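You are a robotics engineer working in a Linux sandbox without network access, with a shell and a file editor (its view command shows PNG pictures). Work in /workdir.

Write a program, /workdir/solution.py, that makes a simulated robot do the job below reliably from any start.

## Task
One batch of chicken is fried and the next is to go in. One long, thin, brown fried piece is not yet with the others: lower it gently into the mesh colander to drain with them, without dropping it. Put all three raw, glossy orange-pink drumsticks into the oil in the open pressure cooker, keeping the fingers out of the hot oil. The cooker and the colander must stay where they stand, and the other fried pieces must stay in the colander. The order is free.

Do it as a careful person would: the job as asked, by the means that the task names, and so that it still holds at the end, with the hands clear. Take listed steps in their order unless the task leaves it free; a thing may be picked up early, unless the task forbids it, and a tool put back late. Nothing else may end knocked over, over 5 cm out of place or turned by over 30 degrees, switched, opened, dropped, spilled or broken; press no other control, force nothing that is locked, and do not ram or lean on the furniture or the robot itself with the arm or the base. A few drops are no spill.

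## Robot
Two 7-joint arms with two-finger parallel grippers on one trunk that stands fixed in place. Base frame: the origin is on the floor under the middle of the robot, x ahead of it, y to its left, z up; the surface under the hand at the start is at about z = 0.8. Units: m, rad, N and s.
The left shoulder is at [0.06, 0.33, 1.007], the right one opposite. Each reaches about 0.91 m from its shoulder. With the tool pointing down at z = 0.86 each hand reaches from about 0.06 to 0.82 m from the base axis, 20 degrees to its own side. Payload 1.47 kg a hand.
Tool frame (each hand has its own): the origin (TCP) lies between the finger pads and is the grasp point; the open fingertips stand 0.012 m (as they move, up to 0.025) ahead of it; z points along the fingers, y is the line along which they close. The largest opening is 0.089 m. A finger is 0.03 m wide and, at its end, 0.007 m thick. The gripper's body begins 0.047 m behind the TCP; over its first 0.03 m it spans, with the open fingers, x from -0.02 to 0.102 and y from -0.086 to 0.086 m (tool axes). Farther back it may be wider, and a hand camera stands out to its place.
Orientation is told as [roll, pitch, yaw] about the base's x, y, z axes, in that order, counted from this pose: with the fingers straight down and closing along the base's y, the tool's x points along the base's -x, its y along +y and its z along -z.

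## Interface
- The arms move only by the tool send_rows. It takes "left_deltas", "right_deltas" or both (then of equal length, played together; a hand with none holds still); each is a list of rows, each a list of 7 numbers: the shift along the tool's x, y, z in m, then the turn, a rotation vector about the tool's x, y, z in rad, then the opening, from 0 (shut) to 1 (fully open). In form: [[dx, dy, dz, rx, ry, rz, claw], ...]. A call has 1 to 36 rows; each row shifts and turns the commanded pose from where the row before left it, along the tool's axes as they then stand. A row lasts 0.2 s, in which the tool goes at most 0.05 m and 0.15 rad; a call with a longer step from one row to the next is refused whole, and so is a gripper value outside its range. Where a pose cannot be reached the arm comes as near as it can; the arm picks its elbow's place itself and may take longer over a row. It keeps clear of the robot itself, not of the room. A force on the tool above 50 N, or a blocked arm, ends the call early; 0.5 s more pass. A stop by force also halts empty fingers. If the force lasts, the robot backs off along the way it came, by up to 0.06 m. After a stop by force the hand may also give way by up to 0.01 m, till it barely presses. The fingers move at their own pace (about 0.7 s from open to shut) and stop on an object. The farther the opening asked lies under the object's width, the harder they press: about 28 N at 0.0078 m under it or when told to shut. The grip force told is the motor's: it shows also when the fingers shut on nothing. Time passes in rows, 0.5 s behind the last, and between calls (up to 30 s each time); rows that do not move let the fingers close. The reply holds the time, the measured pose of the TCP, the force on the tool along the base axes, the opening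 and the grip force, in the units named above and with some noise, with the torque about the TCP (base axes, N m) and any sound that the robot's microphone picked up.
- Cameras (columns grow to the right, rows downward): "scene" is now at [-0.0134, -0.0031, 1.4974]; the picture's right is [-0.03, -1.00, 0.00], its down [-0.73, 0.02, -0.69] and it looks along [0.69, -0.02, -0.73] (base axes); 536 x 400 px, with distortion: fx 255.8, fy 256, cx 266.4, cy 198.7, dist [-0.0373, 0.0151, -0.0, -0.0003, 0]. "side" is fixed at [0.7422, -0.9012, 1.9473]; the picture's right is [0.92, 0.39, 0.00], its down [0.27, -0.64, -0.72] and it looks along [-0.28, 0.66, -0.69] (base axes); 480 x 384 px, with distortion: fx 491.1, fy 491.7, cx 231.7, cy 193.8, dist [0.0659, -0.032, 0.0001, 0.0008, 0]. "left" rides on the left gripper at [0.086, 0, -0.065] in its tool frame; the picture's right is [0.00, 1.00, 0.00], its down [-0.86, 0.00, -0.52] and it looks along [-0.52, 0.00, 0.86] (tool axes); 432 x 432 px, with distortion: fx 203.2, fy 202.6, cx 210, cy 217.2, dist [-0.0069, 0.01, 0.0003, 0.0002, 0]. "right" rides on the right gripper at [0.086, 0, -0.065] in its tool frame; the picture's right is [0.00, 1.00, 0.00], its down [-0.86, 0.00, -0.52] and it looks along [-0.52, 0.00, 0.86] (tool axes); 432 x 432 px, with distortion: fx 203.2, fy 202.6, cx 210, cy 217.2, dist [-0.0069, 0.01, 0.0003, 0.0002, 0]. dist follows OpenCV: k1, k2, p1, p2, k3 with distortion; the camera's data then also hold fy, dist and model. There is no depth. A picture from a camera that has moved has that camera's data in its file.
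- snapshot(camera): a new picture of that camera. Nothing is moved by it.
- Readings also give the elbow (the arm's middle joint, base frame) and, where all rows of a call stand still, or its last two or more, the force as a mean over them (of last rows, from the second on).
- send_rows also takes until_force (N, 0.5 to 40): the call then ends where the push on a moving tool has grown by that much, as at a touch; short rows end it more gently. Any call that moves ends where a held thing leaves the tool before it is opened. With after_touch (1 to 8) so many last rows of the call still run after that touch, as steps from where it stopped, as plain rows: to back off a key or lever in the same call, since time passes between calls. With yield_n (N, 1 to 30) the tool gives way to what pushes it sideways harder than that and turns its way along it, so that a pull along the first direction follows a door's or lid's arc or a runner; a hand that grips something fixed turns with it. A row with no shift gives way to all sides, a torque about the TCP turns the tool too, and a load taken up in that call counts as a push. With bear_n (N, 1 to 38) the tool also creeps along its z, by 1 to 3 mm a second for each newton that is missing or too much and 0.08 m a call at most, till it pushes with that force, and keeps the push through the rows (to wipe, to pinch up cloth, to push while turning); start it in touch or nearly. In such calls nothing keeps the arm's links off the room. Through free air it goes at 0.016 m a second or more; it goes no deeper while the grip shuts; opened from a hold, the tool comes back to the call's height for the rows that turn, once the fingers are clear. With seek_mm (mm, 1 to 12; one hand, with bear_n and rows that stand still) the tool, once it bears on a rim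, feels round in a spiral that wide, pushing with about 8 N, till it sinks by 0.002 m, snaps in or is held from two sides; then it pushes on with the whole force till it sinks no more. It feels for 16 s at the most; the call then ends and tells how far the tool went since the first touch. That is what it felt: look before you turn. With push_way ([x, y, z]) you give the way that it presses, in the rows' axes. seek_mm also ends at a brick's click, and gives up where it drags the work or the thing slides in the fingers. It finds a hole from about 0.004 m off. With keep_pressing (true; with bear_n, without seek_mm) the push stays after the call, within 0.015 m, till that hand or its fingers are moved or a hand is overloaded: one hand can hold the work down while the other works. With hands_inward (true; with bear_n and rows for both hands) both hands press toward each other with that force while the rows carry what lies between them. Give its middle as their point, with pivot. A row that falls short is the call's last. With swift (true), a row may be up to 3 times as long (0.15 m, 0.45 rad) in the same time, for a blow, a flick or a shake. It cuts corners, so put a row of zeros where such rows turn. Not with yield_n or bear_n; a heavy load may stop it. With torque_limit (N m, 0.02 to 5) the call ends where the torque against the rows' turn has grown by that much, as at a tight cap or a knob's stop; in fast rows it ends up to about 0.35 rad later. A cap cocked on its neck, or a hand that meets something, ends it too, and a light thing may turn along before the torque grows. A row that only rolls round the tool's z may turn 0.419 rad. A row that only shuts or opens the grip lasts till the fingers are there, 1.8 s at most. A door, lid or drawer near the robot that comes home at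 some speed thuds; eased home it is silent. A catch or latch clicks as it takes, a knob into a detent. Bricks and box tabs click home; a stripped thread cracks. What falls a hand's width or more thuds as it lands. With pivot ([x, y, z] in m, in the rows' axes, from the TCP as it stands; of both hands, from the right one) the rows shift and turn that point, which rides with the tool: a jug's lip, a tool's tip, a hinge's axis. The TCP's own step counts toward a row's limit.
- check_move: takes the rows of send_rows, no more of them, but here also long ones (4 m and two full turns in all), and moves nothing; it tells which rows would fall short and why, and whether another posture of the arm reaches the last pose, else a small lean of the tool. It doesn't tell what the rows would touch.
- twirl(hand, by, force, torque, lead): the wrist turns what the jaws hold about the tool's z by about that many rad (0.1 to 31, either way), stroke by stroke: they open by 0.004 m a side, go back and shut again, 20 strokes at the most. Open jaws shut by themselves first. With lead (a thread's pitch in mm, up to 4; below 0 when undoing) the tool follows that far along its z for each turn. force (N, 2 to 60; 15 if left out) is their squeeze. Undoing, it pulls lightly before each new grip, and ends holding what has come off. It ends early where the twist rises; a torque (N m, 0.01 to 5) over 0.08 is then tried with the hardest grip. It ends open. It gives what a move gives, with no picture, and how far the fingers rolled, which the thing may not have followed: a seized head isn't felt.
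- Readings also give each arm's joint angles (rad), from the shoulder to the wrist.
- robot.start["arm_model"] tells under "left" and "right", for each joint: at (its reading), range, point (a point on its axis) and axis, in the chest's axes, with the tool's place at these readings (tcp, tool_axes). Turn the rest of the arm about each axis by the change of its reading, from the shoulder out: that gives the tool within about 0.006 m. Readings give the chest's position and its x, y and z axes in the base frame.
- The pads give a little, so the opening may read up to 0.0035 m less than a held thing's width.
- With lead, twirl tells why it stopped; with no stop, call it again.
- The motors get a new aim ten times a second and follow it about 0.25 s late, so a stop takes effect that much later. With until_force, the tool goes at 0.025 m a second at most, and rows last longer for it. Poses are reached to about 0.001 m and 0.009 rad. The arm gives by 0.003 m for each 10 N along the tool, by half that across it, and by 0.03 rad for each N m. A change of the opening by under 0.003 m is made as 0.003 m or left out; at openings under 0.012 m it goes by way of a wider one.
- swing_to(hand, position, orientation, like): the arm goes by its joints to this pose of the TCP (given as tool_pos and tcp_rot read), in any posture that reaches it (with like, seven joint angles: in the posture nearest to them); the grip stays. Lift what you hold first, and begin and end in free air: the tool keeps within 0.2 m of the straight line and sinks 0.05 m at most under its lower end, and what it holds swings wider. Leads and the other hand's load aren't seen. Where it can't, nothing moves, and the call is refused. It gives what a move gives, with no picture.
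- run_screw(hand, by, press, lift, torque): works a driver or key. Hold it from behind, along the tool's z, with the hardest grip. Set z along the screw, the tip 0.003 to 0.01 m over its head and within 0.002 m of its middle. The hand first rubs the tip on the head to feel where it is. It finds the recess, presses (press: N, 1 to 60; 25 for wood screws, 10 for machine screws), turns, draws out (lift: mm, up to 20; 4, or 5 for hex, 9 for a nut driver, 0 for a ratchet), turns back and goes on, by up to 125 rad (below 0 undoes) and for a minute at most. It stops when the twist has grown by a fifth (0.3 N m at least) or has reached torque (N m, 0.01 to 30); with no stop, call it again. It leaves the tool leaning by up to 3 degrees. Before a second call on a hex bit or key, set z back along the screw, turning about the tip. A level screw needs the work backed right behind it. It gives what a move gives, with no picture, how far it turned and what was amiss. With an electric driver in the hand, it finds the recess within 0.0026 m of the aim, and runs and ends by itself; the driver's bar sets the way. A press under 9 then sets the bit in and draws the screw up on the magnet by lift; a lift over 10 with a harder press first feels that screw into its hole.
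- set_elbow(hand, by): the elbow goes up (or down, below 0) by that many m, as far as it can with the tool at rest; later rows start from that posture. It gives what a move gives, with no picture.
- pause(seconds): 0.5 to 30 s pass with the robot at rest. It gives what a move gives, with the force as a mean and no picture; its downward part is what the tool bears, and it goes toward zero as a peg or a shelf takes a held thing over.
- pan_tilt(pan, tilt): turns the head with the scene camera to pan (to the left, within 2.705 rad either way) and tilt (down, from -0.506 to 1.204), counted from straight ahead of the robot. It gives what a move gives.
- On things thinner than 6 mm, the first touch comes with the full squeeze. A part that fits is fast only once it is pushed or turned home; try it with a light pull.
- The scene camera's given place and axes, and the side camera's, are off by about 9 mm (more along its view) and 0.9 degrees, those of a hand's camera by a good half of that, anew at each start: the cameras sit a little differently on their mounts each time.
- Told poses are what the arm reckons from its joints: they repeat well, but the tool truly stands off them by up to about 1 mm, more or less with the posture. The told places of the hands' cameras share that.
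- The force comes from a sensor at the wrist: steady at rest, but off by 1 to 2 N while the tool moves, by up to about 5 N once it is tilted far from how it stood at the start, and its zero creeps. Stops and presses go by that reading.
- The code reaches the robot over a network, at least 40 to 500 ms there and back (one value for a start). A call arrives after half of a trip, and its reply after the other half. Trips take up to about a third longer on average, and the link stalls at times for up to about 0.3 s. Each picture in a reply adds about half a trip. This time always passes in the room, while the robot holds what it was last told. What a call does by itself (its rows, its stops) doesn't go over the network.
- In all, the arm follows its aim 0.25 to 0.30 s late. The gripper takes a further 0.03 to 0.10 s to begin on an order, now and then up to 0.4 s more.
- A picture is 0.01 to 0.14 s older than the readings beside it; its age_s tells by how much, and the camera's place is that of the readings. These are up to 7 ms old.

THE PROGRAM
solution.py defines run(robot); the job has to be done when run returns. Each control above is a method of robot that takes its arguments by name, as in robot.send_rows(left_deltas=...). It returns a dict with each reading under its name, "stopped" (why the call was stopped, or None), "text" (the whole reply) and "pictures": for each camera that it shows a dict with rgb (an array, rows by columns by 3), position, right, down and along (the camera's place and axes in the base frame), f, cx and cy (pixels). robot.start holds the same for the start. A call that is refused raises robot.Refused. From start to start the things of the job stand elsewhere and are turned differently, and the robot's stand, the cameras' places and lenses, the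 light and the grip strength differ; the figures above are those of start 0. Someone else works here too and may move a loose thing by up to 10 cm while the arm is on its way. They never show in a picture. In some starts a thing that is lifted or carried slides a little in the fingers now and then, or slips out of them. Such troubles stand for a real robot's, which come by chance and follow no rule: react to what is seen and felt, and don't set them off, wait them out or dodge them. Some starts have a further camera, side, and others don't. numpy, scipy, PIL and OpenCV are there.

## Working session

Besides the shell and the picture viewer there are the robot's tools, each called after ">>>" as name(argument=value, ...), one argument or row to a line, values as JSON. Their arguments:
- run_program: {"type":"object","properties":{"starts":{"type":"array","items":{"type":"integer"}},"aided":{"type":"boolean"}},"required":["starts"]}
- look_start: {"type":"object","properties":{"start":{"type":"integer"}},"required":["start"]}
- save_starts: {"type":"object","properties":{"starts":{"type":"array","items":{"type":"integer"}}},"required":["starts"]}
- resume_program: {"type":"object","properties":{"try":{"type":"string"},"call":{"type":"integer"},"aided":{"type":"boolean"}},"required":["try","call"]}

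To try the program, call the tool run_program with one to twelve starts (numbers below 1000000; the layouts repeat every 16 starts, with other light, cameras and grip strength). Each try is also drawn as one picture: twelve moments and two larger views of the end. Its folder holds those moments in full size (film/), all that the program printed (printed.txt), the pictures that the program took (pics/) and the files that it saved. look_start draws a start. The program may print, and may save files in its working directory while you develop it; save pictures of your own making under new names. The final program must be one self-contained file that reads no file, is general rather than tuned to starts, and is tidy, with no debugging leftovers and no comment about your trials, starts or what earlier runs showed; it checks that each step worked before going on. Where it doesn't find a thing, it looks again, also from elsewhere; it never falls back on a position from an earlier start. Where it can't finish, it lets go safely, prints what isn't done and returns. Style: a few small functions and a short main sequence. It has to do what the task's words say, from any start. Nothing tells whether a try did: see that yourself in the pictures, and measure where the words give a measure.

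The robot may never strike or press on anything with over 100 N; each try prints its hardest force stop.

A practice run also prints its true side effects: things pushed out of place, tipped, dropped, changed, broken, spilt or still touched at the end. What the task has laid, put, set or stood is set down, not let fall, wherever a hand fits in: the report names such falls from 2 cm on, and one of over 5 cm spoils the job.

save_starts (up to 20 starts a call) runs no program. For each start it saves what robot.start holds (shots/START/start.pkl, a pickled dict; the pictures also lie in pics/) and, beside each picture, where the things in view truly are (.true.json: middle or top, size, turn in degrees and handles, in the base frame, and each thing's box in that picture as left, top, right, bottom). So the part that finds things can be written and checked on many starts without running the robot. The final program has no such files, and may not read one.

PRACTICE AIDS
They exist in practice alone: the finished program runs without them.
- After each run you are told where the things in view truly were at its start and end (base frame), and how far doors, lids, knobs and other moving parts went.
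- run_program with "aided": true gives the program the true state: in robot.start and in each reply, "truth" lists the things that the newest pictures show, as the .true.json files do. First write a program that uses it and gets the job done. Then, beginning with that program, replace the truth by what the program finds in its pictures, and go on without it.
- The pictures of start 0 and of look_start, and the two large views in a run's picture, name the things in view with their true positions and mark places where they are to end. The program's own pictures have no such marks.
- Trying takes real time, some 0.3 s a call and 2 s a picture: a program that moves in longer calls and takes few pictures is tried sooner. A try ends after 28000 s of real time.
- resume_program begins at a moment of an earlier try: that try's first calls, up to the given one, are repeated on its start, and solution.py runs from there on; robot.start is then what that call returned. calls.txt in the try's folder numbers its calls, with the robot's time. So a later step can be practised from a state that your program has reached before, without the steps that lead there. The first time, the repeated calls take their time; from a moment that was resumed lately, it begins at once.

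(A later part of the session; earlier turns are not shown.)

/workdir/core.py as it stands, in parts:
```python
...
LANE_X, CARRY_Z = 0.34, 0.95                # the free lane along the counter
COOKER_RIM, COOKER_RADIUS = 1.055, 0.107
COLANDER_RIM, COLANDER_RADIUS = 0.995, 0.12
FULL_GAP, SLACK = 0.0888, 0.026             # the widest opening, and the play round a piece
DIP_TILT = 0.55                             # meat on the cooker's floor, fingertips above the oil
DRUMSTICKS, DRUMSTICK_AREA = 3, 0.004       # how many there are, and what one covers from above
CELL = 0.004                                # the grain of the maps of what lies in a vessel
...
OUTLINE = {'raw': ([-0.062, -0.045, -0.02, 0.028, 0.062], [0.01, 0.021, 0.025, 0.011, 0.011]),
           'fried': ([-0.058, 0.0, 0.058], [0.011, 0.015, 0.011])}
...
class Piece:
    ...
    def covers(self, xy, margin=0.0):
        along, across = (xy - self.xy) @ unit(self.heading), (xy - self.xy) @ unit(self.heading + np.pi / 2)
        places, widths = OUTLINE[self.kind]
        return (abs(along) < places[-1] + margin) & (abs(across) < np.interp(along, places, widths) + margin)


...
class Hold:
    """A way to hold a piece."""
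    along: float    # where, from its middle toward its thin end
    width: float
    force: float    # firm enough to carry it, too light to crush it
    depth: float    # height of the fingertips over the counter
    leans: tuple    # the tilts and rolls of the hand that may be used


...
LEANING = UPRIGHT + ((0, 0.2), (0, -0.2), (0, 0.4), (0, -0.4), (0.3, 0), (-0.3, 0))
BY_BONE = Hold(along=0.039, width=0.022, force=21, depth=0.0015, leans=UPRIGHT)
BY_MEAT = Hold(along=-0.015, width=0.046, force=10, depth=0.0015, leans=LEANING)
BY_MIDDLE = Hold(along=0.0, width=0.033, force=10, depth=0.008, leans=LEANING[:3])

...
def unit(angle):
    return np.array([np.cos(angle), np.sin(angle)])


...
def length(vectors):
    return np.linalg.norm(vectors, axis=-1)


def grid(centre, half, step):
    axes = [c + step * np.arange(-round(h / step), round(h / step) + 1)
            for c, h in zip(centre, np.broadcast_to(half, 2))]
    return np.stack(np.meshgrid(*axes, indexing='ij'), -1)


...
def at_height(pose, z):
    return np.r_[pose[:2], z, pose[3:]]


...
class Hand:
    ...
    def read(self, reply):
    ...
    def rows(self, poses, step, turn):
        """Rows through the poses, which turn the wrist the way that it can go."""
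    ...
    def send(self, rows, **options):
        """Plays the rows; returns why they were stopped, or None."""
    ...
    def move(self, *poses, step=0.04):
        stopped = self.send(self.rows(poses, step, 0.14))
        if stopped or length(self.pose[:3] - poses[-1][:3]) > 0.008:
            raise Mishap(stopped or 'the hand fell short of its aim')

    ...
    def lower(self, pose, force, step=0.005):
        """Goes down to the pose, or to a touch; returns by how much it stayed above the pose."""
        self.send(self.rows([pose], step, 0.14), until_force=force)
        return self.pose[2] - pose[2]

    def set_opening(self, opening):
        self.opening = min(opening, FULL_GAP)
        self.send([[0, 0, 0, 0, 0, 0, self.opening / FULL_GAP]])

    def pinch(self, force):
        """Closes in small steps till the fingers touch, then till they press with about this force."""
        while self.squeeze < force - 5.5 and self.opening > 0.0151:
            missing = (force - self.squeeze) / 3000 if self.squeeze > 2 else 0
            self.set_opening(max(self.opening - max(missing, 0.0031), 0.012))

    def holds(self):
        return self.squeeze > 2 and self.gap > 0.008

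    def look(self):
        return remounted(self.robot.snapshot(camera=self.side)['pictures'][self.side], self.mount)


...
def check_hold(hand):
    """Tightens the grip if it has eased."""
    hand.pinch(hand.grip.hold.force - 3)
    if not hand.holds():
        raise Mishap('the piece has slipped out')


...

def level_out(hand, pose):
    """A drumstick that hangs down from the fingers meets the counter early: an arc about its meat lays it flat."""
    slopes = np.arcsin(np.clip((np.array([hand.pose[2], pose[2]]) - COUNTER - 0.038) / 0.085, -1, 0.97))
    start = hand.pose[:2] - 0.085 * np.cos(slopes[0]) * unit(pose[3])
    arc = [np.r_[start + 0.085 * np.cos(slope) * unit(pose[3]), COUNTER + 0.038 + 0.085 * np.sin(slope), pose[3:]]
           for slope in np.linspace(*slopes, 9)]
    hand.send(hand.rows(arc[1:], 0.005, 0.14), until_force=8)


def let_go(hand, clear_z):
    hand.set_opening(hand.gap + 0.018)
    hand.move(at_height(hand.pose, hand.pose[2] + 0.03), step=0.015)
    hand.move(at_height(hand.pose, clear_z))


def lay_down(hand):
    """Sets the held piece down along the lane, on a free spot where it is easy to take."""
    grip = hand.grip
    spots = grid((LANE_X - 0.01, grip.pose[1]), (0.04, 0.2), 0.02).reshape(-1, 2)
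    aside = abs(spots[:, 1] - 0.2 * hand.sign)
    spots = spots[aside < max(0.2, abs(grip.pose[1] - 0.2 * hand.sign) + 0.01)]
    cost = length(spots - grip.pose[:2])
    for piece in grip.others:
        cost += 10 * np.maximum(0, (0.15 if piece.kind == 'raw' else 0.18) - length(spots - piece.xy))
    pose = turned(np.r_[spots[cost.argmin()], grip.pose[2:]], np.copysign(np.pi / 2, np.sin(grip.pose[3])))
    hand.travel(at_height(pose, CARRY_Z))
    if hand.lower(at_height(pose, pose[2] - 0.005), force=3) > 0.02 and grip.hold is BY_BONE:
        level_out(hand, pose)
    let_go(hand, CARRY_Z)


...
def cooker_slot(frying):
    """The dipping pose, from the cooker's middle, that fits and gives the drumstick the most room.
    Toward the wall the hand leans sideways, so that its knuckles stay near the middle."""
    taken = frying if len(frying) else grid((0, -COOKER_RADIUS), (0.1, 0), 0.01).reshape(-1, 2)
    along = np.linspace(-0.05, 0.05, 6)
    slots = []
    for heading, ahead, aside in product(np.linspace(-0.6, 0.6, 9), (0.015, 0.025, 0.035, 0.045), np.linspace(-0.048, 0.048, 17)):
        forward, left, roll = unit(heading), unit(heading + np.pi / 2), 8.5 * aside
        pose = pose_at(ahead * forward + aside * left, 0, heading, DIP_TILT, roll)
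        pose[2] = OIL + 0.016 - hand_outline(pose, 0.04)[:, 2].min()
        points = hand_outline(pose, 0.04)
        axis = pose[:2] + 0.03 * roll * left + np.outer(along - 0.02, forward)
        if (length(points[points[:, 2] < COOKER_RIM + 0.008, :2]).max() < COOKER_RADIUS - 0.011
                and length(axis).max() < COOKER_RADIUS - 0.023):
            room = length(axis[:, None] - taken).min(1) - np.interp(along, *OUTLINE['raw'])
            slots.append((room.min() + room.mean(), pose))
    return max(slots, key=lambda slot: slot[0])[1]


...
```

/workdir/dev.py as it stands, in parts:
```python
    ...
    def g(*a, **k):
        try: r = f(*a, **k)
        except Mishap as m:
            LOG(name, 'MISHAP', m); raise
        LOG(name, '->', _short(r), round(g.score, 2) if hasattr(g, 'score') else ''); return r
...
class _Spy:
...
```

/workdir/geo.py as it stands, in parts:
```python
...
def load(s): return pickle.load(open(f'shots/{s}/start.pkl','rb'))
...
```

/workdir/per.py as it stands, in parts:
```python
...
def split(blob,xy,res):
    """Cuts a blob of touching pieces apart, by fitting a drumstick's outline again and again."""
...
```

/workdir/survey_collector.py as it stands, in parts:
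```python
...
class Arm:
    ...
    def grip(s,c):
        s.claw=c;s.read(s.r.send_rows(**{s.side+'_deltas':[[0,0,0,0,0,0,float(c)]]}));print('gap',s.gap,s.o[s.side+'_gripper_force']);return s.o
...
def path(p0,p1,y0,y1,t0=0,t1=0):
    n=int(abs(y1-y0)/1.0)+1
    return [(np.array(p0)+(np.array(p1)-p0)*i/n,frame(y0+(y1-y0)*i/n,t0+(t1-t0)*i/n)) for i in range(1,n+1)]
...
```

```bash
cd /workdir && cp core.py core_v4.py && python - <<'EOF'
s=open('core.py').read()
def rep(a,b):
    global s
    assert s.count(a)==1,(a,s.count(a)); s=s.replace(a,b)
rep("force: float    # firm enough to carry it, too light to crush it","force: float    # the least squeeze that carries it safely")
rep("width=0.022, force=21,","width=0.022, force=20,")
rep("width=0.046, force=10,","width=0.046, force=5.5,")
rep("width=0.033, force=10,","width=0.033, force=4.5,")
rep('''        """Closes in small steps till the fingers touch, then till they press with about this force."""
        while self.squeeze < force - 5.5 and self.opening > 0.0151:
            missing = (force - self.squeeze) / 3000 if self.squeeze > 2 else 0
            self.set_opening(max(self.opening - max(missing, 0.0031), 0.012))
''','''        """Closes in small steps till the fingers touch, then till they press with this force or a little more."""
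        while self.squeeze < force and self.opening > FINGER_STEP:
            missing = (force - self.squeeze) / 3000 if self.squeeze > 2 else 0
            self.set_opening(max(self.opening - max(missing, FINGER_STEP), 0))
''')
rep("FULL_GAP, SLACK = 0.0888, 0.026             # the widest opening, and the play round a piece\n",
    "FULL_GAP, FINGER_STEP = 0.0888, 0.0031      # the widest opening, and its least change\nSLACK = 0.026                               # the open fingers' play round a piece\n")
rep("return self.squeeze > 2 and self.gap > 0.008","return self.squeeze > 1.2 and self.gap > 0.008")
rep("hand.pinch(hand.grip.hold.force - 3)","hand.pinch(hand.grip.hold.force - 1.5)")
i=s.index("def level_out"); j=s.index("def let_go")
s=s[:i]+'''def settle(hand, z):
    """Lowers the held piece till it lies. One that hangs from the fingers touches early and is drawn out flat."""
    for _ in range(9):
        if hand.lower(at_height(hand.pose, z), force=3) < 0.018:
            break
        hand.move(hand.pose + np.r_[0.012 * unit(hand.pose[3]), 0, 0, 0, 0], step=0.005)


'''+s[j:]
rep('''    if hand.lower(at_height(pose, pose[2] - 0.005), force=3) > 0.02 and grip.hold is BY_BONE:
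        level_out(hand, pose)
''','''    settle(hand, pose[2] - 0.005)
''')
rep('''    along = np.linspace(-0.05, 0.05, 6)
    slots = []
    for heading, ahead, aside in product(np.linspace(-0.6, 0.6, 9), (0.015, 0.025, 0.035, 0.045), np.linspace(-0.048, 0.048, 17)):
        forward, left, roll = unit(heading), unit(heading + np.pi / 2), 8.5 * aside
''','''    along = np.linspace(-0.05, 0.05, 6)
    widths, slots = np.interp(along, *OUTLINE['raw']), []
    headings, asides = np.linspace(-0.6, 0.6, 9), np.linspace(-0.042, 0.042, 15)
    for heading, ahead, aside in product(headings, (0.015, 0.022, 0.03, 0.04), asides):
        forward, left, roll = unit(heading), unit(heading + np.pi / 2), 10 * aside
''')
rep('''np.outer(along - 0.02, forward)''','''np.outer(along - 0.01, forward)''')
rep('''                and length(axis).max() < COOKER_RADIUS - 0.023):
            room = length(axis[:, None] - taken).min(1) - np.interp(along, *OUTLINE['raw'])
''','''                and (length(axis) + widths).max() < COOKER_RADIUS - 0.012):
            room = length(axis[:, None] - taken).min(1) - widths
''')
open('core.py','w').write(s)
EOF
cat > t16.py <<'EOF'
from core import *
import time
rng=np.random.default_rng(0)
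for trial in range(6):
    fr=np.zeros((0,2)); g=grid((0,0),0.102,CELL).reshape(-1,2); out=''
    for k in range(3):
        t=time.time(); p=cooker_slot(fr)
        roll=p[4:]@unit(p[3]+np.pi/2)
        c=p[:2]+0.03*roll*unit(p[3]+np.pi/2)-0.012*unit(p[3])+rng.normal(0,0.004,2)*(trial>0)
        pc=Piece('raw',c,p[3]+rng.normal(0,0.08)*(trial>0))
        m=g[pc.covers(g)]
        gap=length(m[:,None]-fr).min() if len(fr) else 9
        fr=np.vstack([fr,m]); out+=f' | {np.round(p[:4],3)} r{roll:.2f} gap {gap:.3f}'
    print(out, round(time.time()-t,2))
EOF
python t16.py
cat > bench.py <<'EOF'

def run(robot):
    robot = _Spy(robot)
    hand = Hand(robot, 'left')
    hand.opening = 0.0142
    settle(hand, 0.821)
    let_go(hand, CARRY_Z)
    hand.look()
    print(open('log.txt').read().replace('the force on the tool changed by as much as was asked; the commanded pose now l',''))
EOF
cat core.py dev.py bench.py > solution.py; sed -n 179,184p runs/028_start4002/calls.txt
```

```text
 | [0.015 0.042 1.007 0.   ] r0.42 gap 9.000 | [ 0.021 -0.039  1.007  0.15 ] r-0.42 gap 0.064 | [0.04  0.    0.998 0.   ] r0.00 gap 0.012 0.14
 | [0.015 0.042 1.007 0.   ] r0.42 gap 9.000 | [ 0.027 -0.036  1.007  0.3  ] r-0.42 gap 0.061 | [0.04  0.006 0.998 0.15 ] r0.00 gap 0.008 0.15
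 | [0.015 0.042 1.007 0.   ] r0.42 gap 9.000 | [ 0.021 -0.039  1.007  0.15 ] r-0.42 gap 0.072 | [0.015 0.002 0.998 0.15 ] r0.00 gap 0.012 0.15
 | [0.015 0.042 1.007 0.   ] r0.42 gap 9.000 | [ 0.027 -0.036  1.007  0.3  ] r-0.42 gap 0.064 | [0.04  0.006 0.998 0.15 ] r0.00 gap 0.011 0.15
 | [0.015 0.042 1.007 0.   ] r0.42 gap 9.000 | [ 0.028 -0.038  1.007  0.15 ] r-0.42 gap 0.072 | [0.022 0.003 0.998 0.15 ] r0.00 gap 0.008 0.15
 | [0.015 0.042 1.007 0.   ] r0.42 gap 9.000 | [ 0.028 -0.038  1.007  0.15 ] r-0.42 gap 0.064 | [0.021 0.009 0.999 0.15 ] r0.06 gap 0.008 0.15
179 359.0 s send_rows
180 359.5 s snapshot
181 366.8 s send_rows
182 369.2 s send_rows
183 371.5 s send_rows
184 372.9 s send_rows
```

>>> resume_program(
  try="028_start4002",
  call=181,
  aided=true,
)

```text
start 4002: the program ran to its end; ended at 400 s after 22 calls; force stops 0; side effects: marinated drumstick was let fall 3 cm into its place; marinated drumstick was let fall 4 cm into its place; picture: runs/034_start4002/film.png
truly, at the start (base frame, m): long fried chicken piece middle [0.351, -0.311, 0.819], turned -90.0 degrees; colander top [0.609, -0.052, 0.916], turned -90.0 degrees; marinated drumstick middle [0.381, 0.352, 0.822], turned -106.0 degrees; cooker top [0.672, 0.19, 0.935], turned -83.0 degrees; marinated drumstick middle [0.299, 0.079, 0.82], turned -112.0 degrees; marinated drumstick middle [0.323, -0.062, 0.82], turned 173.0 degrees; pressure cooker middle [0.664, 0.253, 0.993], turned -83.0 degrees; fried thigh middle [0.594, 0.005, 0.943], turned -90.0 degrees; left burner knob middle [0.525, 0.1, 0.858], turned to -0.0 degrees (shut 0.0, open 170.0); fried drumstick middle [0.565, -0.062, 0.936], turned -90.0 degrees; small fried chicken piece middle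 [0.642, 0.023, 0.944], turned -89.0 degrees; pan support middle [0.65, 0.189, 0.912], turned -87.0 degrees
truly, at the end (base frame, m): long fried chicken piece middle [0.351, -0.311, 0.819], turned -90.0 degrees; colander top [0.609, -0.052, 0.916], turned -90.0 degrees; marinated drumstick middle [0.381, 0.352, 0.822], turned -106.0 degrees; cooker top [0.672, 0.19, 0.935], turned -83.0 degrees; marinated drumstick middle [0.701, 0.248, 0.955], turned -1.0 degrees; marinated drumstick middle [0.269, 0.127, 0.82], turned 93.0 degrees; left burner knob middle [0.525, 0.1, 0.858], turned to -0.0 degrees (shut 0.0, open 170.0); fried drumstick middle [0.565, -0.062, 0.936], turned -90.0 degrees; fried thigh middle [0.594, 0.005, 0.943], turned -90.0 degrees; middle burner knob middle [0.517, -0.13, 0.858], turned to -0.0 degrees (shut 0.0, open 170.0); mesh colander middle [0.609, -0.052, 0.945], turned -90.0 degrees; small fried chicken piece middle [0.642, 0.023, 0.944], turned -89.0 degrees; fried drumstick middle [0.631, -0.053, 0.938], turned -90.0 degrees; pan support middle [0.65, 0.189, 0.912], turned -87.0 degrees; fried thigh middle [0.615, -0.111, 0.938], turned -90.0 degrees; small fried chicken piece middle [0.665, -0.024, 0.935], turned -90.0 degrees
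truly, parts that move: left burner knob turns from 0 (shut) to 170 (open) degrees: -0 at the start, -0 to -0 on the way, -0 at the end; middle burner knob turns from 0 (shut) to 170 (open) degrees: -0 at the start, -0 to -0 on the way, -0 at the end; right burner knob turns from 0 (shut) to 170 (open) degrees: -0 at the start, -0 to -0 on the way, -0 at the end
[1 369s]   l 26 uf [ 0.29  -0.013  0.924] [-0.   -0.   -1.58] gap 0.0195 12.8 F [ 0.4  0.4 -1.2] j7 2.21 stopped in row 7 (left hand): i 
[2 371s]   l 3  [ 0.29  -0.001  0.924] [-0.   -0.   -1.58] gap 0.0195 13.0 F [ 0.4 -0.2 -1.1] j7 2.178  
[3 372s]   l 21 uf [ 0.29  -0.002  0.923] [-0.   -0.   -1.57] gap 0.0192 13.5 F [ 0.1 -0.2 -0.4] j7 2.183 stopped in row 2 (left hand): i 
[4 374s]   l 3  [0.289 0.011 0.923] [-0.   -0.   -1.57] gap 0.0192 13.1 F [ 0.3  0.  -1.2] j7 2.147  
[5 375s]   l 21 uf [0.29  0.011 0.923] [-0.   -0.   -1.57] gap 0.0192 13.3 F [ 0.1  0.3 -0.3] j7 2.149 stopped in row 2 (left hand): i 
[6 377s]   l 3  [0.29  0.023 0.923] [-0.   -0.   -1.57] gap 0.0195 14.0 F [ 0.  0. -1.] j7 2.114  
[7 378s]   l 21 uf [0.29  0.023 0.922] [-0.   -0.   -1.57] gap 0.0192 13.7 F [0.1 0.2 0.3] j7 2.114 stopped in row 2 (left hand): i 
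[8 380s]   l 3  [0.29  0.036 0.922] [-0.   -0.   -1.57] gap 0.0195 13.2 F [ 0.   0.2 -0.8] j7 2.08  
[9 381s]   l 21 uf [0.29  0.035 0.922] [-0.   -0.   -1.57] gap 0.0195 13.0 F [0.  0.3 0.1] j7 2.08 stopped in row 2 (left hand): i 
[10 383s]   l 3  [0.29  0.048 0.923] [-0.   -0.   -1.57] gap 0.0195 12.7 F [ 0.3 -0.1 -1.2] j7 2.051  
[11 384s]   l 21 uf [0.29  0.047 0.922] [-0.   -0.   -1.57] gap 0.0195 13.1 F [0.  0.  0.1] j7 2.051 stopped in row 2 (left hand): i 
[12 386s]   l 3  [0.29  0.06  0.922] [-0.   -0.   -1.57] gap 0.0195 12.8 F [ 0.6  0.2 -0.8] j7 2.021  
[13 387s]   l 21 uf [0.291 0.059 0.921] [-0.   -0.   -1.57] gap 0.0195 12.9 F [0.3 0.2 0. ] j7 2.021 stopped in row 2 (left hand): i 
[14 389s]   l 3  [0.29  0.071 0.921] [-0.   -0.   -1.57] gap 0.0195 12.6 F [ 0.4  0.3 -1. ] j7 1.995  
[15 390s]   l 21 uf [0.291 0.071 0.921] [-0.   -0.   -1.57] gap 0.0195 13.3 F [ 0.6 -0.3 -0.9] j7 1.993 stopped in row 2 (left hand): i 
[16 392s]   l 3  [0.29  0.083 0.921] [-0.   -0.   -1.57] gap 0.0195 13.0 F [ 0.3  0.1 -0.9] j7 1.965  
[17 393s]   l 20 uf [0.29  0.083 0.92 ] [-0.   -0.   -1.57] gap 0.0195 13.4 F [0.2 0.4 0. ] j7 1.965 stopped in row 2 (left hand): i 
[18 395s]   l 3  [0.29  0.095 0.921] [-0.   -0.   -1.57] gap 0.0195 13.1 F [ 0.4  0.  -1. ] j7 1.937  
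[20 398s]   l 3  [0.291 0.095 0.95 ] [-0.   -0.   -1.57] gap 0.0375 0.0 F [ 0.2  0.2 -0.1] j7 1.937  
[21 399s]   l 1  [0.291 0.095 0.951] [-0.   -0.   -1.57] gap 0.0375 0.1 F [0.3 0.6 0.1] j7 1.937  
[22 399s]   truth long[ 0.351 -0.311  0.819]@-90 mari[0.381 0.352 0.822]@-106 mari[0.701 0.248 0.955]@-1 mari[0.269 0.127 0.82 ]@93
```

```bash
cd /workdir && python - <<'EOF'
s=open('core.py').read()
i=s.index("def settle"); j=s.index("def let_go")
s=s[:i]+'''def settle(hand, z):
    """Lowers the held piece till it lies. One that hangs from the fingers touches early: an arc lays it flat."""
    early = hand.lower(at_height(hand.pose, z - 0.005), force=3) - 0.01
    if early > 0.01:
        arc = [hand.pose + early * np.r_[1.15 * np.sin(angle) * unit(hand.pose[3]), np.cos(angle) - 1, 0, 0, 0]
               for angle in np.linspace(0.2, np.pi / 2, 8)]
        hand.send(hand.rows(arc, 0.005, 0.14), until_force=12)


'''+s[j:]
s=s.replace("settle(hand, pose[2] - 0.005)","settle(hand, pose[2])")
open('core.py','w').write(s)
EOF
sed -i 's/0.821)/0.826)/' bench.py; cat core.py dev.py bench.py > solution.py
```

```text
(no output)
```

>>> resume_program(
  try="028_start4002",
  call=181,
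  aided=true,
)

```text
start 4002: the program ran to its end; ended at 383 s after 6 calls; force stops 0; side effects: marinated drumstick was let fall 3 cm into its place; picture: runs/035_start4002/film.png
truly, at the start (base frame, m): long fried chicken piece middle [0.351, -0.311, 0.819], turned -90.0 degrees; colander top [0.609, -0.052, 0.916], turned -90.0 degrees; marinated drumstick middle [0.381, 0.352, 0.822], turned -106.0 degrees; cooker top [0.672, 0.19, 0.935], turned -83.0 degrees; marinated drumstick middle [0.299, 0.079, 0.82], turned -112.0 degrees; marinated drumstick middle [0.323, -0.062, 0.82], turned 173.0 degrees; pressure cooker middle [0.664, 0.253, 0.993], turned -83.0 degrees; fried thigh middle [0.594, 0.005, 0.943], turned -90.0 degrees; left burner knob middle [0.525, 0.1, 0.858], turned to -0.0 degrees (shut 0.0, open 170.0); fried drumstick middle [0.565, -0.062, 0.936], turned -90.0 degrees; small fried chicken piece middle [0.642, 0.023, 0.944], turned -89.0 degrees; pan support middle [0.65, 0.189, 0.912], turned -87.0 degrees
truly, at the end (base frame, m): long fried chicken piece middle [0.351, -0.311, 0.819], turned -90.0 degrees; colander top [0.609, -0.052, 0.916], turned -90.0 degrees; marinated drumstick middle [0.381, 0.352, 0.822], turned -106.0 degrees; cooker top [0.672, 0.19, 0.935], turned -83.0 degrees; marinated drumstick middle [0.701, 0.248, 0.955], turned -1.0 degrees; marinated drumstick middle [0.278, 0.051, 0.82], turned 84.0 degrees; left burner knob middle [0.525, 0.1, 0.858], turned to -0.0 degrees (shut 0.0, open 170.0); fried drumstick middle [0.565, -0.062, 0.936], turned -90.0 degrees; fried thigh middle [0.594, 0.005, 0.943], turned -90.0 degrees; middle burner knob middle [0.517, -0.13,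 0.858], turned to -0.0 degrees (shut 0.0, open 170.0); mesh colander middle [0.609, -0.052, 0.945], turned -90.0 degrees; small fried chicken piece middle [0.642, 0.023, 0.944], turned -89.0 degrees; fried drumstick middle [0.631, -0.053, 0.938], turned -90.0 degrees; pan support middle [0.65, 0.189, 0.912], turned -87.0 degrees; fried thigh middle [0.615, -0.111, 0.938], turned -90.0 degrees; small fried chicken piece middle [0.665, -0.024, 0.935], turned -90.0 degrees
truly, parts that move: left burner knob turns from 0 (shut) to 170 (open) degrees: -0 at the start, -0 to -0 on the way, -0 at the end; middle burner knob turns from 0 (shut) to 170 (open) degrees: -0 at the start, -0 to -0 on the way, -0 at the end; right burner knob turns from 0 (shut) to 170 (open) degrees: -0 at the start, -0 to -0 on the way, -0 at the end
[1 369s]   l 26 uf [ 0.29  -0.013  0.924] [-0.   -0.   -1.58] gap 0.0195 12.8 F [0.  0.5 0.6] j7 2.21 stopped in row 7 (left hand): i 
[2 377s]   l 35 uf [0.29  0.093 0.836] [-0.   -0.   -1.57] gap 0.0201 14.7 F [0.2 0.5 1.3] j7 1.958 stopped in row 35 (left hand):  
[4 380s]   l 3  [0.29  0.093 0.866] [-0.   -0.   -1.57] gap 0.0384 0.0 F [ 0.2  0.2 -0.4] j7 1.943  
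[5 382s]   l 3  [0.29  0.093 0.95 ] [ 0.   -0.   -1.57] gap 0.0384 0.0 F [ 0.5  0.3 -0.2] j7 1.939  
[6 382s]   truth long[ 0.351 -0.311  0.819]@-90 mari[0.381 0.352 0.822]@-106 mari[0.701 0.248 0.955]@-1 mari[0.278 0.051 0.82 ]@84
```

```bash
cd /workdir && ls shots | tr '\n' ' '; ls shots/0 shots/0/pics runs/027_start3016; cat > t17.py <<'EOF'
import glob,json,re,numpy as np,os
lay={}
for s in range(16):
    T={}
    for f in glob.glob(f'shots/{s}/pics/*.true.json')+glob.glob(f'shots/{s+16}/pics/*.true.json'):
        d=json.load(open(f)); d=d if isinstance(d,list) else d.get('things',d)
        for t in d:
            if t['name'].startswith(('mari','long')): T[tuple(np.round(t['centre'][:2],2))]=t['centre'][:2]
    lay[s]=np.array(list(T.values()))
for d in sorted(glob.glob('runs/0[12]*_start*')):
    if not os.path.exists(d+'/log.txt'): continue
    s=int(d.split('start')[1]); txt=open(d+'/log.txt').read()
    P=[]
    for l in txt.split('\n'):
        if 'best_grip ->' in l:
            m=re.search(r'(raw|fried)\[\s*([-\d.]+)\s+([-\d.]+)',l)
            if m: P.append([float(m[2]),float(m[3])])
    if not P: continue
    dist=np.linalg.norm(lay[s%16][:,None]-np.array(P),axis=2).min(1)
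    if dist.max()>0.008: print(d,np.round(dist,3))
print('done')
EOF
python t17.py
```

```text
0 1 10 11 12 13 14 15 16 17 18 19 2 20 21 22 23 24 25 26 27 28 29 3 30 31 32 33 34 35 4 5 6 7 8 9 runs/027_start3016:
calls.txt
film
film.png
log.txt
pics
printed.txt
solution.py

shots/0:
pics
start.pkl

shots/0/pics:
000_left.json
000_left.png
000_left.true.json
000_right.json
000_right.png
000_right.true.json
000_scene.json
000_scene.png
000_scene.true.json
000_side.json
000_side.png
000_side.true.json
runs/028_start4007 [0.001 0.009 0.004 0.004]
done
```

```bash
cd /workdir && cat core.py dev.py > solution.py; cat jolts.py
```

```text
import sys,re,glob,numpy as np
def P(l): return np.array([[*map(float,a.split()),float(b)] for a,b in re.findall(r'mari\[([^\]]*)\]@(-?\d+)',l)])
for r in sorted(sum((glob.glob('runs/'+a+'*') for a in sys.argv[1:]),[])):
    L=open(r+'/log.txt').read().split('\n');out=[]
    for i,l in enumerate(L):
        if 'cooker_slot' in l:
            a=P([x for x in L[:i] if 'truth' in x][-1]); b=P([x for x in L[i:] if 'truth' in x][0])
            if len(a)!=3 or len(b)!=3: out.append('?'); continue
            dip=[x for x in L[i:i+6] if ' uf ' in x][-1]; z=dip.split('[')[2].split(']')[0].split()
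            k=a[:,2].argmax(); inpot=[j for j in range(3) if j!=k and a[j,2]>0.94]
            out.append(f"z{z[2]}{'*' if 'stopped' in dip else ' '} lands {1000*(b[k,0]-float(z[0])):.0f},{1000*(b[k,1]-float(z[1])):.0f}@{b[k,3]:.0f} moved "+'/'.join(f'{1000*np.linalg.norm(a[j,:2]-b[j,:2]):.0f}' for j in inpot))
    print(r[5:],' | '.join(out))
```

>>> run_program(
  starts=[4002,4004,4005,3018,3029,212,4008,4009],
  aided=true,
)

```text
start 4002: the program ran to its end; ended at 323 s after 148 calls; force stops 0; side effects: marinated drumstick was let fall 2 cm into its place; marinated drumstick was let fall 2 cm into its place; picture: runs/036_start4002/film.png
truly, at the start (base frame, m): long fried chicken piece middle [0.351, -0.311, 0.819], turned -90.0 degrees; colander top [0.609, -0.052, 0.916], turned -90.0 degrees; marinated drumstick middle [0.381, 0.352, 0.822], turned -106.0 degrees; cooker top [0.672, 0.19, 0.935], turned -83.0 degrees; marinated drumstick middle [0.299, 0.079, 0.82], turned -112.0 degrees; marinated drumstick middle [0.323, -0.062, 0.82], turned 173.0 degrees; pressure cooker middle [0.664, 0.253, 0.993], turned -83.0 degrees; fried thigh middle [0.594, 0.005, 0.943], turned -90.0 degrees; left burner knob middle [0.525, 0.1, 0.858], turned to -0.0 degrees (shut 0.0, open 170.0); fried drumstick middle [0.565, -0.062, 0.936], turned -90.0 degrees; small fried chicken piece middle [0.642, 0.023, 0.944], turned -89.0 degrees; pan support middle [0.65, 0.189, 0.912], turned -87.0 degrees
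truly, at the end (base frame, m): long fried chicken piece middle [0.62, -0.046, 0.976], turned 104.0 degrees; colander top [0.609, -0.052, 0.916], turned -90.0 degrees; marinated drumstick middle [0.667, 0.194, 0.957], turned -5.0 degrees; cooker top [0.672, 0.19, 0.935], turned -83.0 degrees; marinated drumstick middle [0.678, 0.25, 0.955], turned -2.0 degrees; marinated drumstick middle [0.687, 0.142, 0.955], turned 11.0 degrees; skimmer middle [0.33, 0.623, 0.802], turned -90.0 degrees; egg bowl middle [0.565, -0.61, 0.835], turned -90.0 degrees; raw chicken plate middle [0.535, 0.485, 0.809], turned -90.0 degrees; steel plate middle [0.35, -0.316, 0.811], turned -90.0 degrees; right burner knob middle [0.511, -0.293, 0.858], turned to -0.0 degrees (shut 0.0, open 170.0); pan support middle [0.632, -0.339, 0.912], turned -94.0 degrees
truly, parts that move: left burner knob turns from 0 (shut) to 170 (open) degrees: -0 at the start, -0 to -0 on the way, -0 at the end; middle burner knob turns from 0 (shut) to 170 (open) degrees: -0 at the start, -0 to -0 on the way, -0 at the end; right burner knob turns from 0 (shut) to 170 (open) degrees: -0 at the start, -0 to -0 on the way, -0 at the end; left pan cupboard door turns from 0 (shut) to 108 (open) degrees: 0 at the start, 0 to 0 on the way, 0 at the end
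All drumsticks are in the oil.
The fried piece is in the colander.

start 4004: the program ran to its end; ended at 288 s after 148 calls; force stops 0; side effects: marinated drumstick was let fall 2 cm into its place; marinated drumstick was let fall 2 cm into its place; picture: runs/036_start4004/film.png
truly, at the start (base frame, m): long fried chicken piece middle [0.351, -0.336, 0.819], turned -90.0 degrees; colander top [0.609, -0.002, 0.916], turned -90.0 degrees; marinated drumstick middle [0.341, 0.094, 0.822], turned 38.0 degrees; cooker top [0.672, 0.24, 0.935], turned -83.0 degrees; marinated drumstick middle [0.271, 0.309, 0.82], turned -87.0 degrees; marinated drumstick middle [0.307, -0.046, 0.82], turned 147.0 degrees; fried drumstick middle [0.565, -0.012, 0.936], turned -90.0 degrees
truly, at the end (base frame, m): long fried chicken piece middle [0.621, 0.003, 0.976], turned 108.0 degrees; colander top [0.609, -0.002, 0.916], turned -90.0 degrees; marinated drumstick middle [0.678, 0.241, 0.957], turned -5.0 degrees; cooker top [0.672, 0.24, 0.935], turned -83.0 degrees; marinated drumstick middle [0.678, 0.301, 0.955], turned 0.0 degrees; marinated drumstick middle [0.685, 0.191, 0.955], turned 12.0 degrees; steel plate middle [0.35, -0.341, 0.811], turned -90.0 degrees; egg bowl middle [0.565, -0.56, 0.835], turned -90.0 degrees; raw chicken plate middle [0.535, 0.535, 0.809], turned -90.0 degrees; skimmer middle [0.33, 0.673, 0.802], turned -90.0 degrees
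truly, parts that move: right burner knob turns from 0 (shut) to 170 (open) degrees: -0 at the start, -0 to -0 on the way, -0 at the end; middle burner knob turns from 0 (shut) to 170 (open) degrees: -0 at the start, -0 to -0 on the way, -0 at the end; left burner knob turns from 0 (shut) to 170 (open) degrees: -0 at the start, -0 to -0 on the way, -0 at the end; left pan cupboard door turns from 0 (shut) to 108 (open) degrees: 0 at the start, 0 to 0 on the way, 0 at the end
All drumsticks are in the oil.
The fried piece is in the colander.

start 4005: the program ran to its end; ended at 357 s after 176 calls; force stops 0; side effects: marinated drumstick was let fall 2 cm into its place; marinated drumstick was let fall 2 cm into its place; marinated drumstick was let fall 2 cm into its place; picture: runs/036_start4005/film.png
truly, at the start (base frame, m): long fried chicken piece middle [0.351, -0.051, 0.819], turned -90.0 degrees; colander top [0.609, 0.048, 0.916], turned -90.0 degrees; marinated drumstick middle [0.399, 0.421, 0.822], turned -66.0 degrees; marinated drumstick middle [0.238, 0.379, 0.82], turned -152.0 degrees; marinated drumstick middle [0.334, 0.245, 0.82], turned -23.0 degrees; fried drumstick middle [0.565, 0.038, 0.936], turned -90.0 degrees; mesh colander middle [0.609, 0.048, 0.945], turned -90.0 degrees; fried thigh middle [0.594, 0.105, 0.943], turned -90.0 degrees; fried thigh middle [0.615, -0.011, 0.938], turned -90.0 degrees; middle burner knob middle [0.517, -0.03, 0.858], turned to -0.0 degrees (shut 0.0, open 170.0); steel plate middle [0.35, -0.056, 0.811], turned -90.0 degrees; fried drumstick middle [0.631, 0.047, 0.938], turned -90.0 degrees
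truly, at the end (base frame, m): long fried chicken piece middle [0.621, 0.049, 0.976], turned 106.0 degrees; colander top [0.609, 0.048, 0.916], turned -90.0 degrees; marinated drumstick middle [0.671, 0.233, 0.957], turned -7.0 degrees; cooker top [0.672, 0.29, 0.935], turned -83.0 degrees; marinated drumstick middle [0.693, 0.286, 0.955], turned -11.0 degrees; marinated drumstick middle [0.687, 0.344, 0.955], turned -15.0 degrees; egg bowl middle [0.565, -0.51, 0.835], turned -90.0 degrees; raw chicken plate middle [0.535, 0.585, 0.809], turned -90.0 degrees; pressure cooker middle [0.664, 0.353, 0.993], turned -83.0 degrees; skimmer middle [0.33, 0.723, 0.802], turned -90.0 degrees
truly, parts that move: middle burner knob turns from 0 (shut) to 170 (open) degrees: -0 at the start, -0 to -0 on the way, -0 at the end; right burner knob turns from 0 (shut) to 170 (open) degrees: -0 at the start, -0 to -0 on the way, -0 at the end; left burner knob turns from 0 (shut) to 170 (open) degrees: -0 at the start, -0 to -0 on the way, -0 at the end; left pan cupboard door turns from 0 (shut) to 108 (open) degrees: 0 at the start, 0 to 0 on the way, 0 at the end
All drumsticks are in the oil.
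The fried piece is in the colander.

start 3018: the program ran to its end; ended at 298 s after 172 calls; force stops 0; side effects: marinated drumstick was let fall 2 cm into its place; picture: runs/036_start3018/film.png
truly, at the start (base frame, m): long fried chicken piece middle [0.351, -0.356, 0.819], turned -90.0 degrees; colander top [0.609, 0.048, 0.916], turned -90.0 degrees; marinated drumstick middle [0.211, 0.118, 0.822], turned -90.0 degrees; cooker top [0.672, 0.29, 0.935], turned -83.0 degrees; marinated drumstick middle [0.425, 0.283, 0.82], turned -164.0 degrees; marinated drumstick middle [0.411, -0.042, 0.82], turned 11.0 degrees; fried drumstick middle [0.565, 0.038, 0.936], turned -90.0 degrees; fried thigh middle [0.615, -0.011, 0.938], turned -90.0 degrees; fried thigh middle [0.594, 0.105, 0.943], turned -90.0 degrees; mesh colander middle [0.609, 0.048, 0.945], turned -90.0 degrees; middle burner knob middle [0.517, -0.03, 0.858], turned to -0.0 degrees (shut 0.0, open 170.0)
truly, at the end (base frame, m): long fried chicken piece middle [0.62, 0.047, 0.976], turned 104.0 degrees; colander top [0.609, 0.048, 0.916], turned -90.0 degrees; marinated drumstick middle [0.681, 0.33, 0.957], turned -16.0 degrees; cooker top [0.672, 0.29, 0.935], turned -83.0 degrees; marinated drumstick middle [0.681, 0.234, 0.955], turned 13.0 degrees; marinated drumstick middle [0.666, 0.291, 0.955], turned 2.0 degrees; steel plate middle [0.35, -0.361, 0.811], turned -90.0 degrees; egg bowl middle [0.565, -0.51, 0.835], turned -90.0 degrees; pressure cooker middle [0.664, 0.353, 0.993], turned -83.0 degrees; raw chicken plate middle [0.535, 0.585, 0.809], turned -90.0 degrees
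truly, parts that move: middle burner knob turns from 0 (shut) to 170 (open) degrees: -0 at the start, -0 to -0 on the way, -0 at the end; right burner knob turns from 0 (shut) to 170 (open) degrees: -0 at the start, -0 to -0 on the way, -0 at the end; left burner knob turns from 0 (shut) to 170 (open) degrees: -0 at the start, -0 to -0 on the way, -0 at the end; right pan cupboard door turns from 0 (shut) to 108 (open) degrees: 0 at the start, 0 to 0 on the way, 0 at the end
All drumsticks are in the oil.
The fried piece is in the colander.

start 3029: the program ran to its end; ended at 302 s after 178 calls; force stops 0; side effects: none; picture: runs/036_start3029/film.png
truly, at the start (base frame, m): long fried chicken piece middle [0.351, -0.051, 0.819], turned -90.0 degrees; colander top [0.609, 0.048, 0.916], turned -90.0 degrees; marinated drumstick middle [0.399, 0.421, 0.822], turned -66.0 degrees; cooker top [0.672, 0.29, 0.935], turned -83.0 degrees; marinated drumstick middle [0.238, 0.379, 0.82], turned -152.0 degrees; marinated drumstick middle [0.334, 0.245, 0.82], turned -23.0 degrees; fried drumstick middle [0.565, 0.038, 0.936], turned -90.0 degrees; fried thigh middle [0.594, 0.105, 0.943], turned -90.0 degrees; mesh colander middle [0.609, 0.048, 0.945], turned -90.0 degrees; fried thigh middle [0.615, -0.011, 0.938], turned -90.0 degrees; middle burner knob middle [0.517, -0.03, 0.858], turned to -0.0 degrees (shut 0.0, open 170.0); fried drumstick middle [0.631, 0.047, 0.938], turned -90.0 degrees; steel plate middle [0.35, -0.056, 0.811], turned -90.0 degrees
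truly, at the end (base frame, m): long fried chicken piece middle [0.623, 0.051, 0.976], turned 111.0 degrees; colander top [0.609, 0.048, 0.916], turned -90.0 degrees; marinated drumstick middle [0.686, 0.235, 0.957], turned 11.0 degrees; cooker top [0.672, 0.29, 0.935], turned -83.0 degrees; marinated drumstick middle [0.686, 0.299, 0.955], turned 3.0 degrees; marinated drumstick middle [0.676, 0.359, 0.955], turned -1.0 degrees; egg bowl middle [0.565, -0.51, 0.835], turned -90.0 degrees; pressure cooker middle [0.664, 0.353, 0.993], turned -83.0 degrees; raw chicken plate middle [0.535, 0.585, 0.809], turned -90.0 degrees; skimmer middle [0.33, 0.723, 0.802], turned -90.0 degrees
truly, parts that move: middle burner knob turns from 0 (shut) to 170 (open) degrees: -0 at the start, -0 to -0 on the way, -0 at the end; right burner knob turns from 0 (shut) to 170 (open) degrees: -0 at the start, -0 to -0 on the way, -0 at the end; left burner knob turns from 0 (shut) to 170 (open) degrees: -0 at the start, -0 to -0 on the way, -0 at the end; left pan cupboard door turns from 0 (shut) to 108 (open) degrees: 0 at the start, 0 to 0 on the way, 0 at the end
All drumsticks are in the oil.
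The fried piece is in the colander.

start 212: the program ran to its end; ended at 259 s after 148 calls; force stops 0; side effects: marinated drumstick was let fall 3 cm into its place; marinated drumstick was let fall 2 cm into its place; picture: runs/036_start212/film.png
truly, at the start (base frame, m): long fried chicken piece middle [0.351, -0.336, 0.819], turned -90.0 degrees; colander top [0.609, -0.002, 0.916], turned -90.0 degrees; marinated drumstick middle [0.341, 0.094, 0.822], turned 38.0 degrees; cooker top [0.672, 0.24, 0.935], turned -83.0 degrees; marinated drumstick middle [0.271, 0.309, 0.82], turned -87.0 degrees; marinated drumstick middle [0.307, -0.046, 0.82], turned 147.0 degrees; fried drumstick middle [0.565, -0.012, 0.936], turned -90.0 degrees; fried thigh middle [0.615, -0.061, 0.938], turned -90.0 degrees; mesh colander middle [0.609, -0.002, 0.945], turned -90.0 degrees; middle burner knob middle [0.517, -0.08, 0.858], turned to -0.0 degrees (shut 0.0, open 170.0); right burner knob middle [0.511, -0.243, 0.858], turned to -0.0 degrees (shut 0.0, open 170.0); fried thigh middle [0.594, 0.055, 0.943], turned -90.0 degrees; fried drumstick middle [0.631, -0.003, 0.938], turned -90.0 degrees; pan support middle [0.632, -0.289, 0.912], turned -94.0 degrees
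truly, at the end (base frame, m): long fried chicken piece middle [0.622, -0.001, 0.976], turned 108.0 degrees; colander top [0.609, -0.002, 0.916], turned -90.0 degrees; marinated drumstick middle [0.693, 0.247, 0.957], turned -3.0 degrees; cooker top [0.672, 0.24, 0.935], turned -83.0 degrees; marinated drumstick middle [0.675, 0.301, 0.955], turned -3.0 degrees; marinated drumstick middle [0.684, 0.189, 0.955], turned 10.0 degrees; steel plate middle [0.35, -0.341, 0.811], turned -90.0 degrees; egg bowl middle [0.565, -0.56, 0.835], turned -90.0 degrees; raw chicken plate middle [0.535, 0.535, 0.809], turned -90.0 degrees; skimmer middle [0.33, 0.673, 0.802], turned -90.0 degrees
truly, parts that move: middle burner knob turns from 0 (shut) to 170 (open) degrees: -0 at the start, -0 to -0 on the way, -0 at the end; right burner knob turns from 0 (shut) to 170 (open) degrees: -0 at the start, -0 to -0 on the way, -0 at the end; left burner knob turns from 0 (shut) to 170 (open) degrees: -0 at the start, -0 to -0 on the way, -0 at the end; left pan cupboard door turns from 0 (shut) to 108 (open) degrees: 0 at the start, 0 to 0 on the way, 0 at the end
All drumsticks are in the oil.
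The fried piece is in the colander.

start 4008: the program ran to its end; ended at 304 s after 172 calls; force stops 0; side effects: marinated drumstick was let fall 2 cm into its place; picture: runs/036_start4008/film.png
truly, at the start (base frame, m): long fried chicken piece middle [0.351, -0.333, 0.819], turned -90.0 degrees; colander top [0.609, -0.002, 0.916], turned -90.0 degrees; marinated drumstick middle [0.369, 0.217, 0.822], turned -82.0 degrees; marinated drumstick middle [0.253, 0.263, 0.82], turned -167.0 degrees; marinated drumstick middle [0.436, -0.023, 0.82], turned -75.0 degrees; fried drumstick middle [0.565, -0.012, 0.936], turned -90.0 degrees; fried thigh middle [0.615, -0.061, 0.938], turned -90.0 degrees; mesh colander middle [0.609, -0.002, 0.945], turned -90.0 degrees; fried thigh middle [0.594, 0.055, 0.943], turned -90.0 degrees; middle burner knob middle [0.517, -0.08, 0.858], turned to -0.0 degrees (shut 0.0, open 170.0); pressure cooker middle [0.664, 0.303, 0.993], turned -83.0 degrees; fried drumstick middle [0.631, -0.003, 0.938], turned -90.0 degrees; left burner knob middle [0.525, 0.15, 0.858], turned to -0.0 degrees (shut 0.0, open 170.0); right burner knob middle [0.511, -0.243, 0.858], turned to -0.0 degrees (shut 0.0, open 170.0); small fried chicken piece middle [0.642, 0.073, 0.944], turned -89.0 degrees
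truly, at the end (base frame, m): long fried chicken piece middle [0.621, 0.001, 0.976], turned 108.0 degrees; colander top [0.609, -0.002, 0.916], turned -90.0 degrees; marinated drumstick middle [0.691, 0.185, 0.957], turned 10.0 degrees; cooker top [0.672, 0.24, 0.935], turned -83.0 degrees; marinated drumstick middle [0.671, 0.297, 0.955], turned -1.0 degrees; marinated drumstick middle [0.697, 0.246, 0.955], turned -5.0 degrees; steel plate middle [0.35, -0.338, 0.811], turned -90.0 degrees; egg bowl middle [0.565, -0.56, 0.835], turned -90.0 degrees; raw chicken plate middle [0.535, 0.535, 0.809], turned -90.0 degrees; skimmer middle [0.33, 0.673, 0.802], turned -90.0 degrees
truly, parts that move: middle burner knob turns from 0 (shut) to 170 (open) degrees: -0 at the start, -0 to -0 on the way, -0 at the end; left burner knob turns from 0 (shut) to 170 (open) degrees: -0 at the start, -0 to -0 on the way, -0 at the end; right burner knob turns from 0 (shut) to 170 (open) degrees: -0 at the start, -0 to -0 on the way, -0 at the end; left pan cupboard door turns from 0 (shut) to 108 (open) degrees: 0 at the start, 0 to 0 on the way, 0 at the end
All drumsticks are in the oil.
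The fried piece is in the colander.

start 4009: the program ran to its end; ended at 268 s after 147 calls; force stops 0; side effects: marinated drumstick was let fall 2 cm into its place; picture: runs/036_start4009/film.png
truly, at the start (base frame, m): long fried chicken piece middle [0.351, -0.093, 0.819], turned -90.0 degrees; colander top [0.609, -0.002, 0.916], turned -90.0 degrees; marinated drumstick middle [0.368, 0.422, 0.822], turned -91.0 degrees; cooker top [0.672, 0.24, 0.935], turned -83.0 degrees; marinated drumstick middle [0.248, 0.355, 0.82], turned 113.0 degrees; marinated drumstick middle [0.401, 0.095, 0.82], turned 178.0 degrees; fried drumstick middle [0.565, -0.012, 0.936], turned -90.0 degrees; fried thigh middle [0.594, 0.055, 0.943], turned -90.0 degrees; mesh colander middle [0.609, -0.002, 0.945], turned -90.0 degrees; fried thigh middle [0.615, -0.061, 0.938], turned -90.0 degrees; fried drumstick middle [0.631, -0.003, 0.938], turned -90.0 degrees; middle burner knob middle [0.517, -0.08, 0.858], turned to -0.0 degrees (shut 0.0, open 170.0); pressure cooker middle [0.664, 0.303, 0.993], turned -83.0 degrees; small fried chicken piece middle [0.642, 0.073, 0.944], turned -89.0 degrees
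truly, at the end (base frame, m): long fried chicken piece middle [0.622, -0.001, 0.976], turned 107.0 degrees; colander top [0.609, -0.002, 0.916], turned -90.0 degrees; marinated drumstick middle [0.686, 0.184, 0.957], turned 13.0 degrees; cooker top [0.672, 0.24, 0.935], turned -83.0 degrees; marinated drumstick middle [0.683, 0.298, 0.955], turned -1.0 degrees; marinated drumstick middle [0.694, 0.243, 0.955], turned -5.0 degrees; egg bowl middle [0.565, -0.56, 0.835], turned -90.0 degrees; raw chicken plate middle [0.535, 0.535, 0.809], turned -90.0 degrees; skimmer middle [0.33, 0.673, 0.802], turned -90.0 degrees
truly, parts that move: middle burner knob turns from 0 (shut) to 170 (open) degrees: -0 at the start, -0 to -0 on the way, -0 at the end; right burner knob turns from 0 (shut) to 170 (open) degrees: -0 at the start, -0 to -0 on the way, -0 at the end; left burner knob turns from 0 (shut) to 170 (open) degrees: -0 at the start, -0 to -0 on the way, -0 at the end; left pan cupboard door turns from 0 (shut) to 108 (open) degrees: 0 at the start, 0 to 0 on the way, 0 at the end
All drumsticks are in the oil.
The fried piece is in the colander.
```

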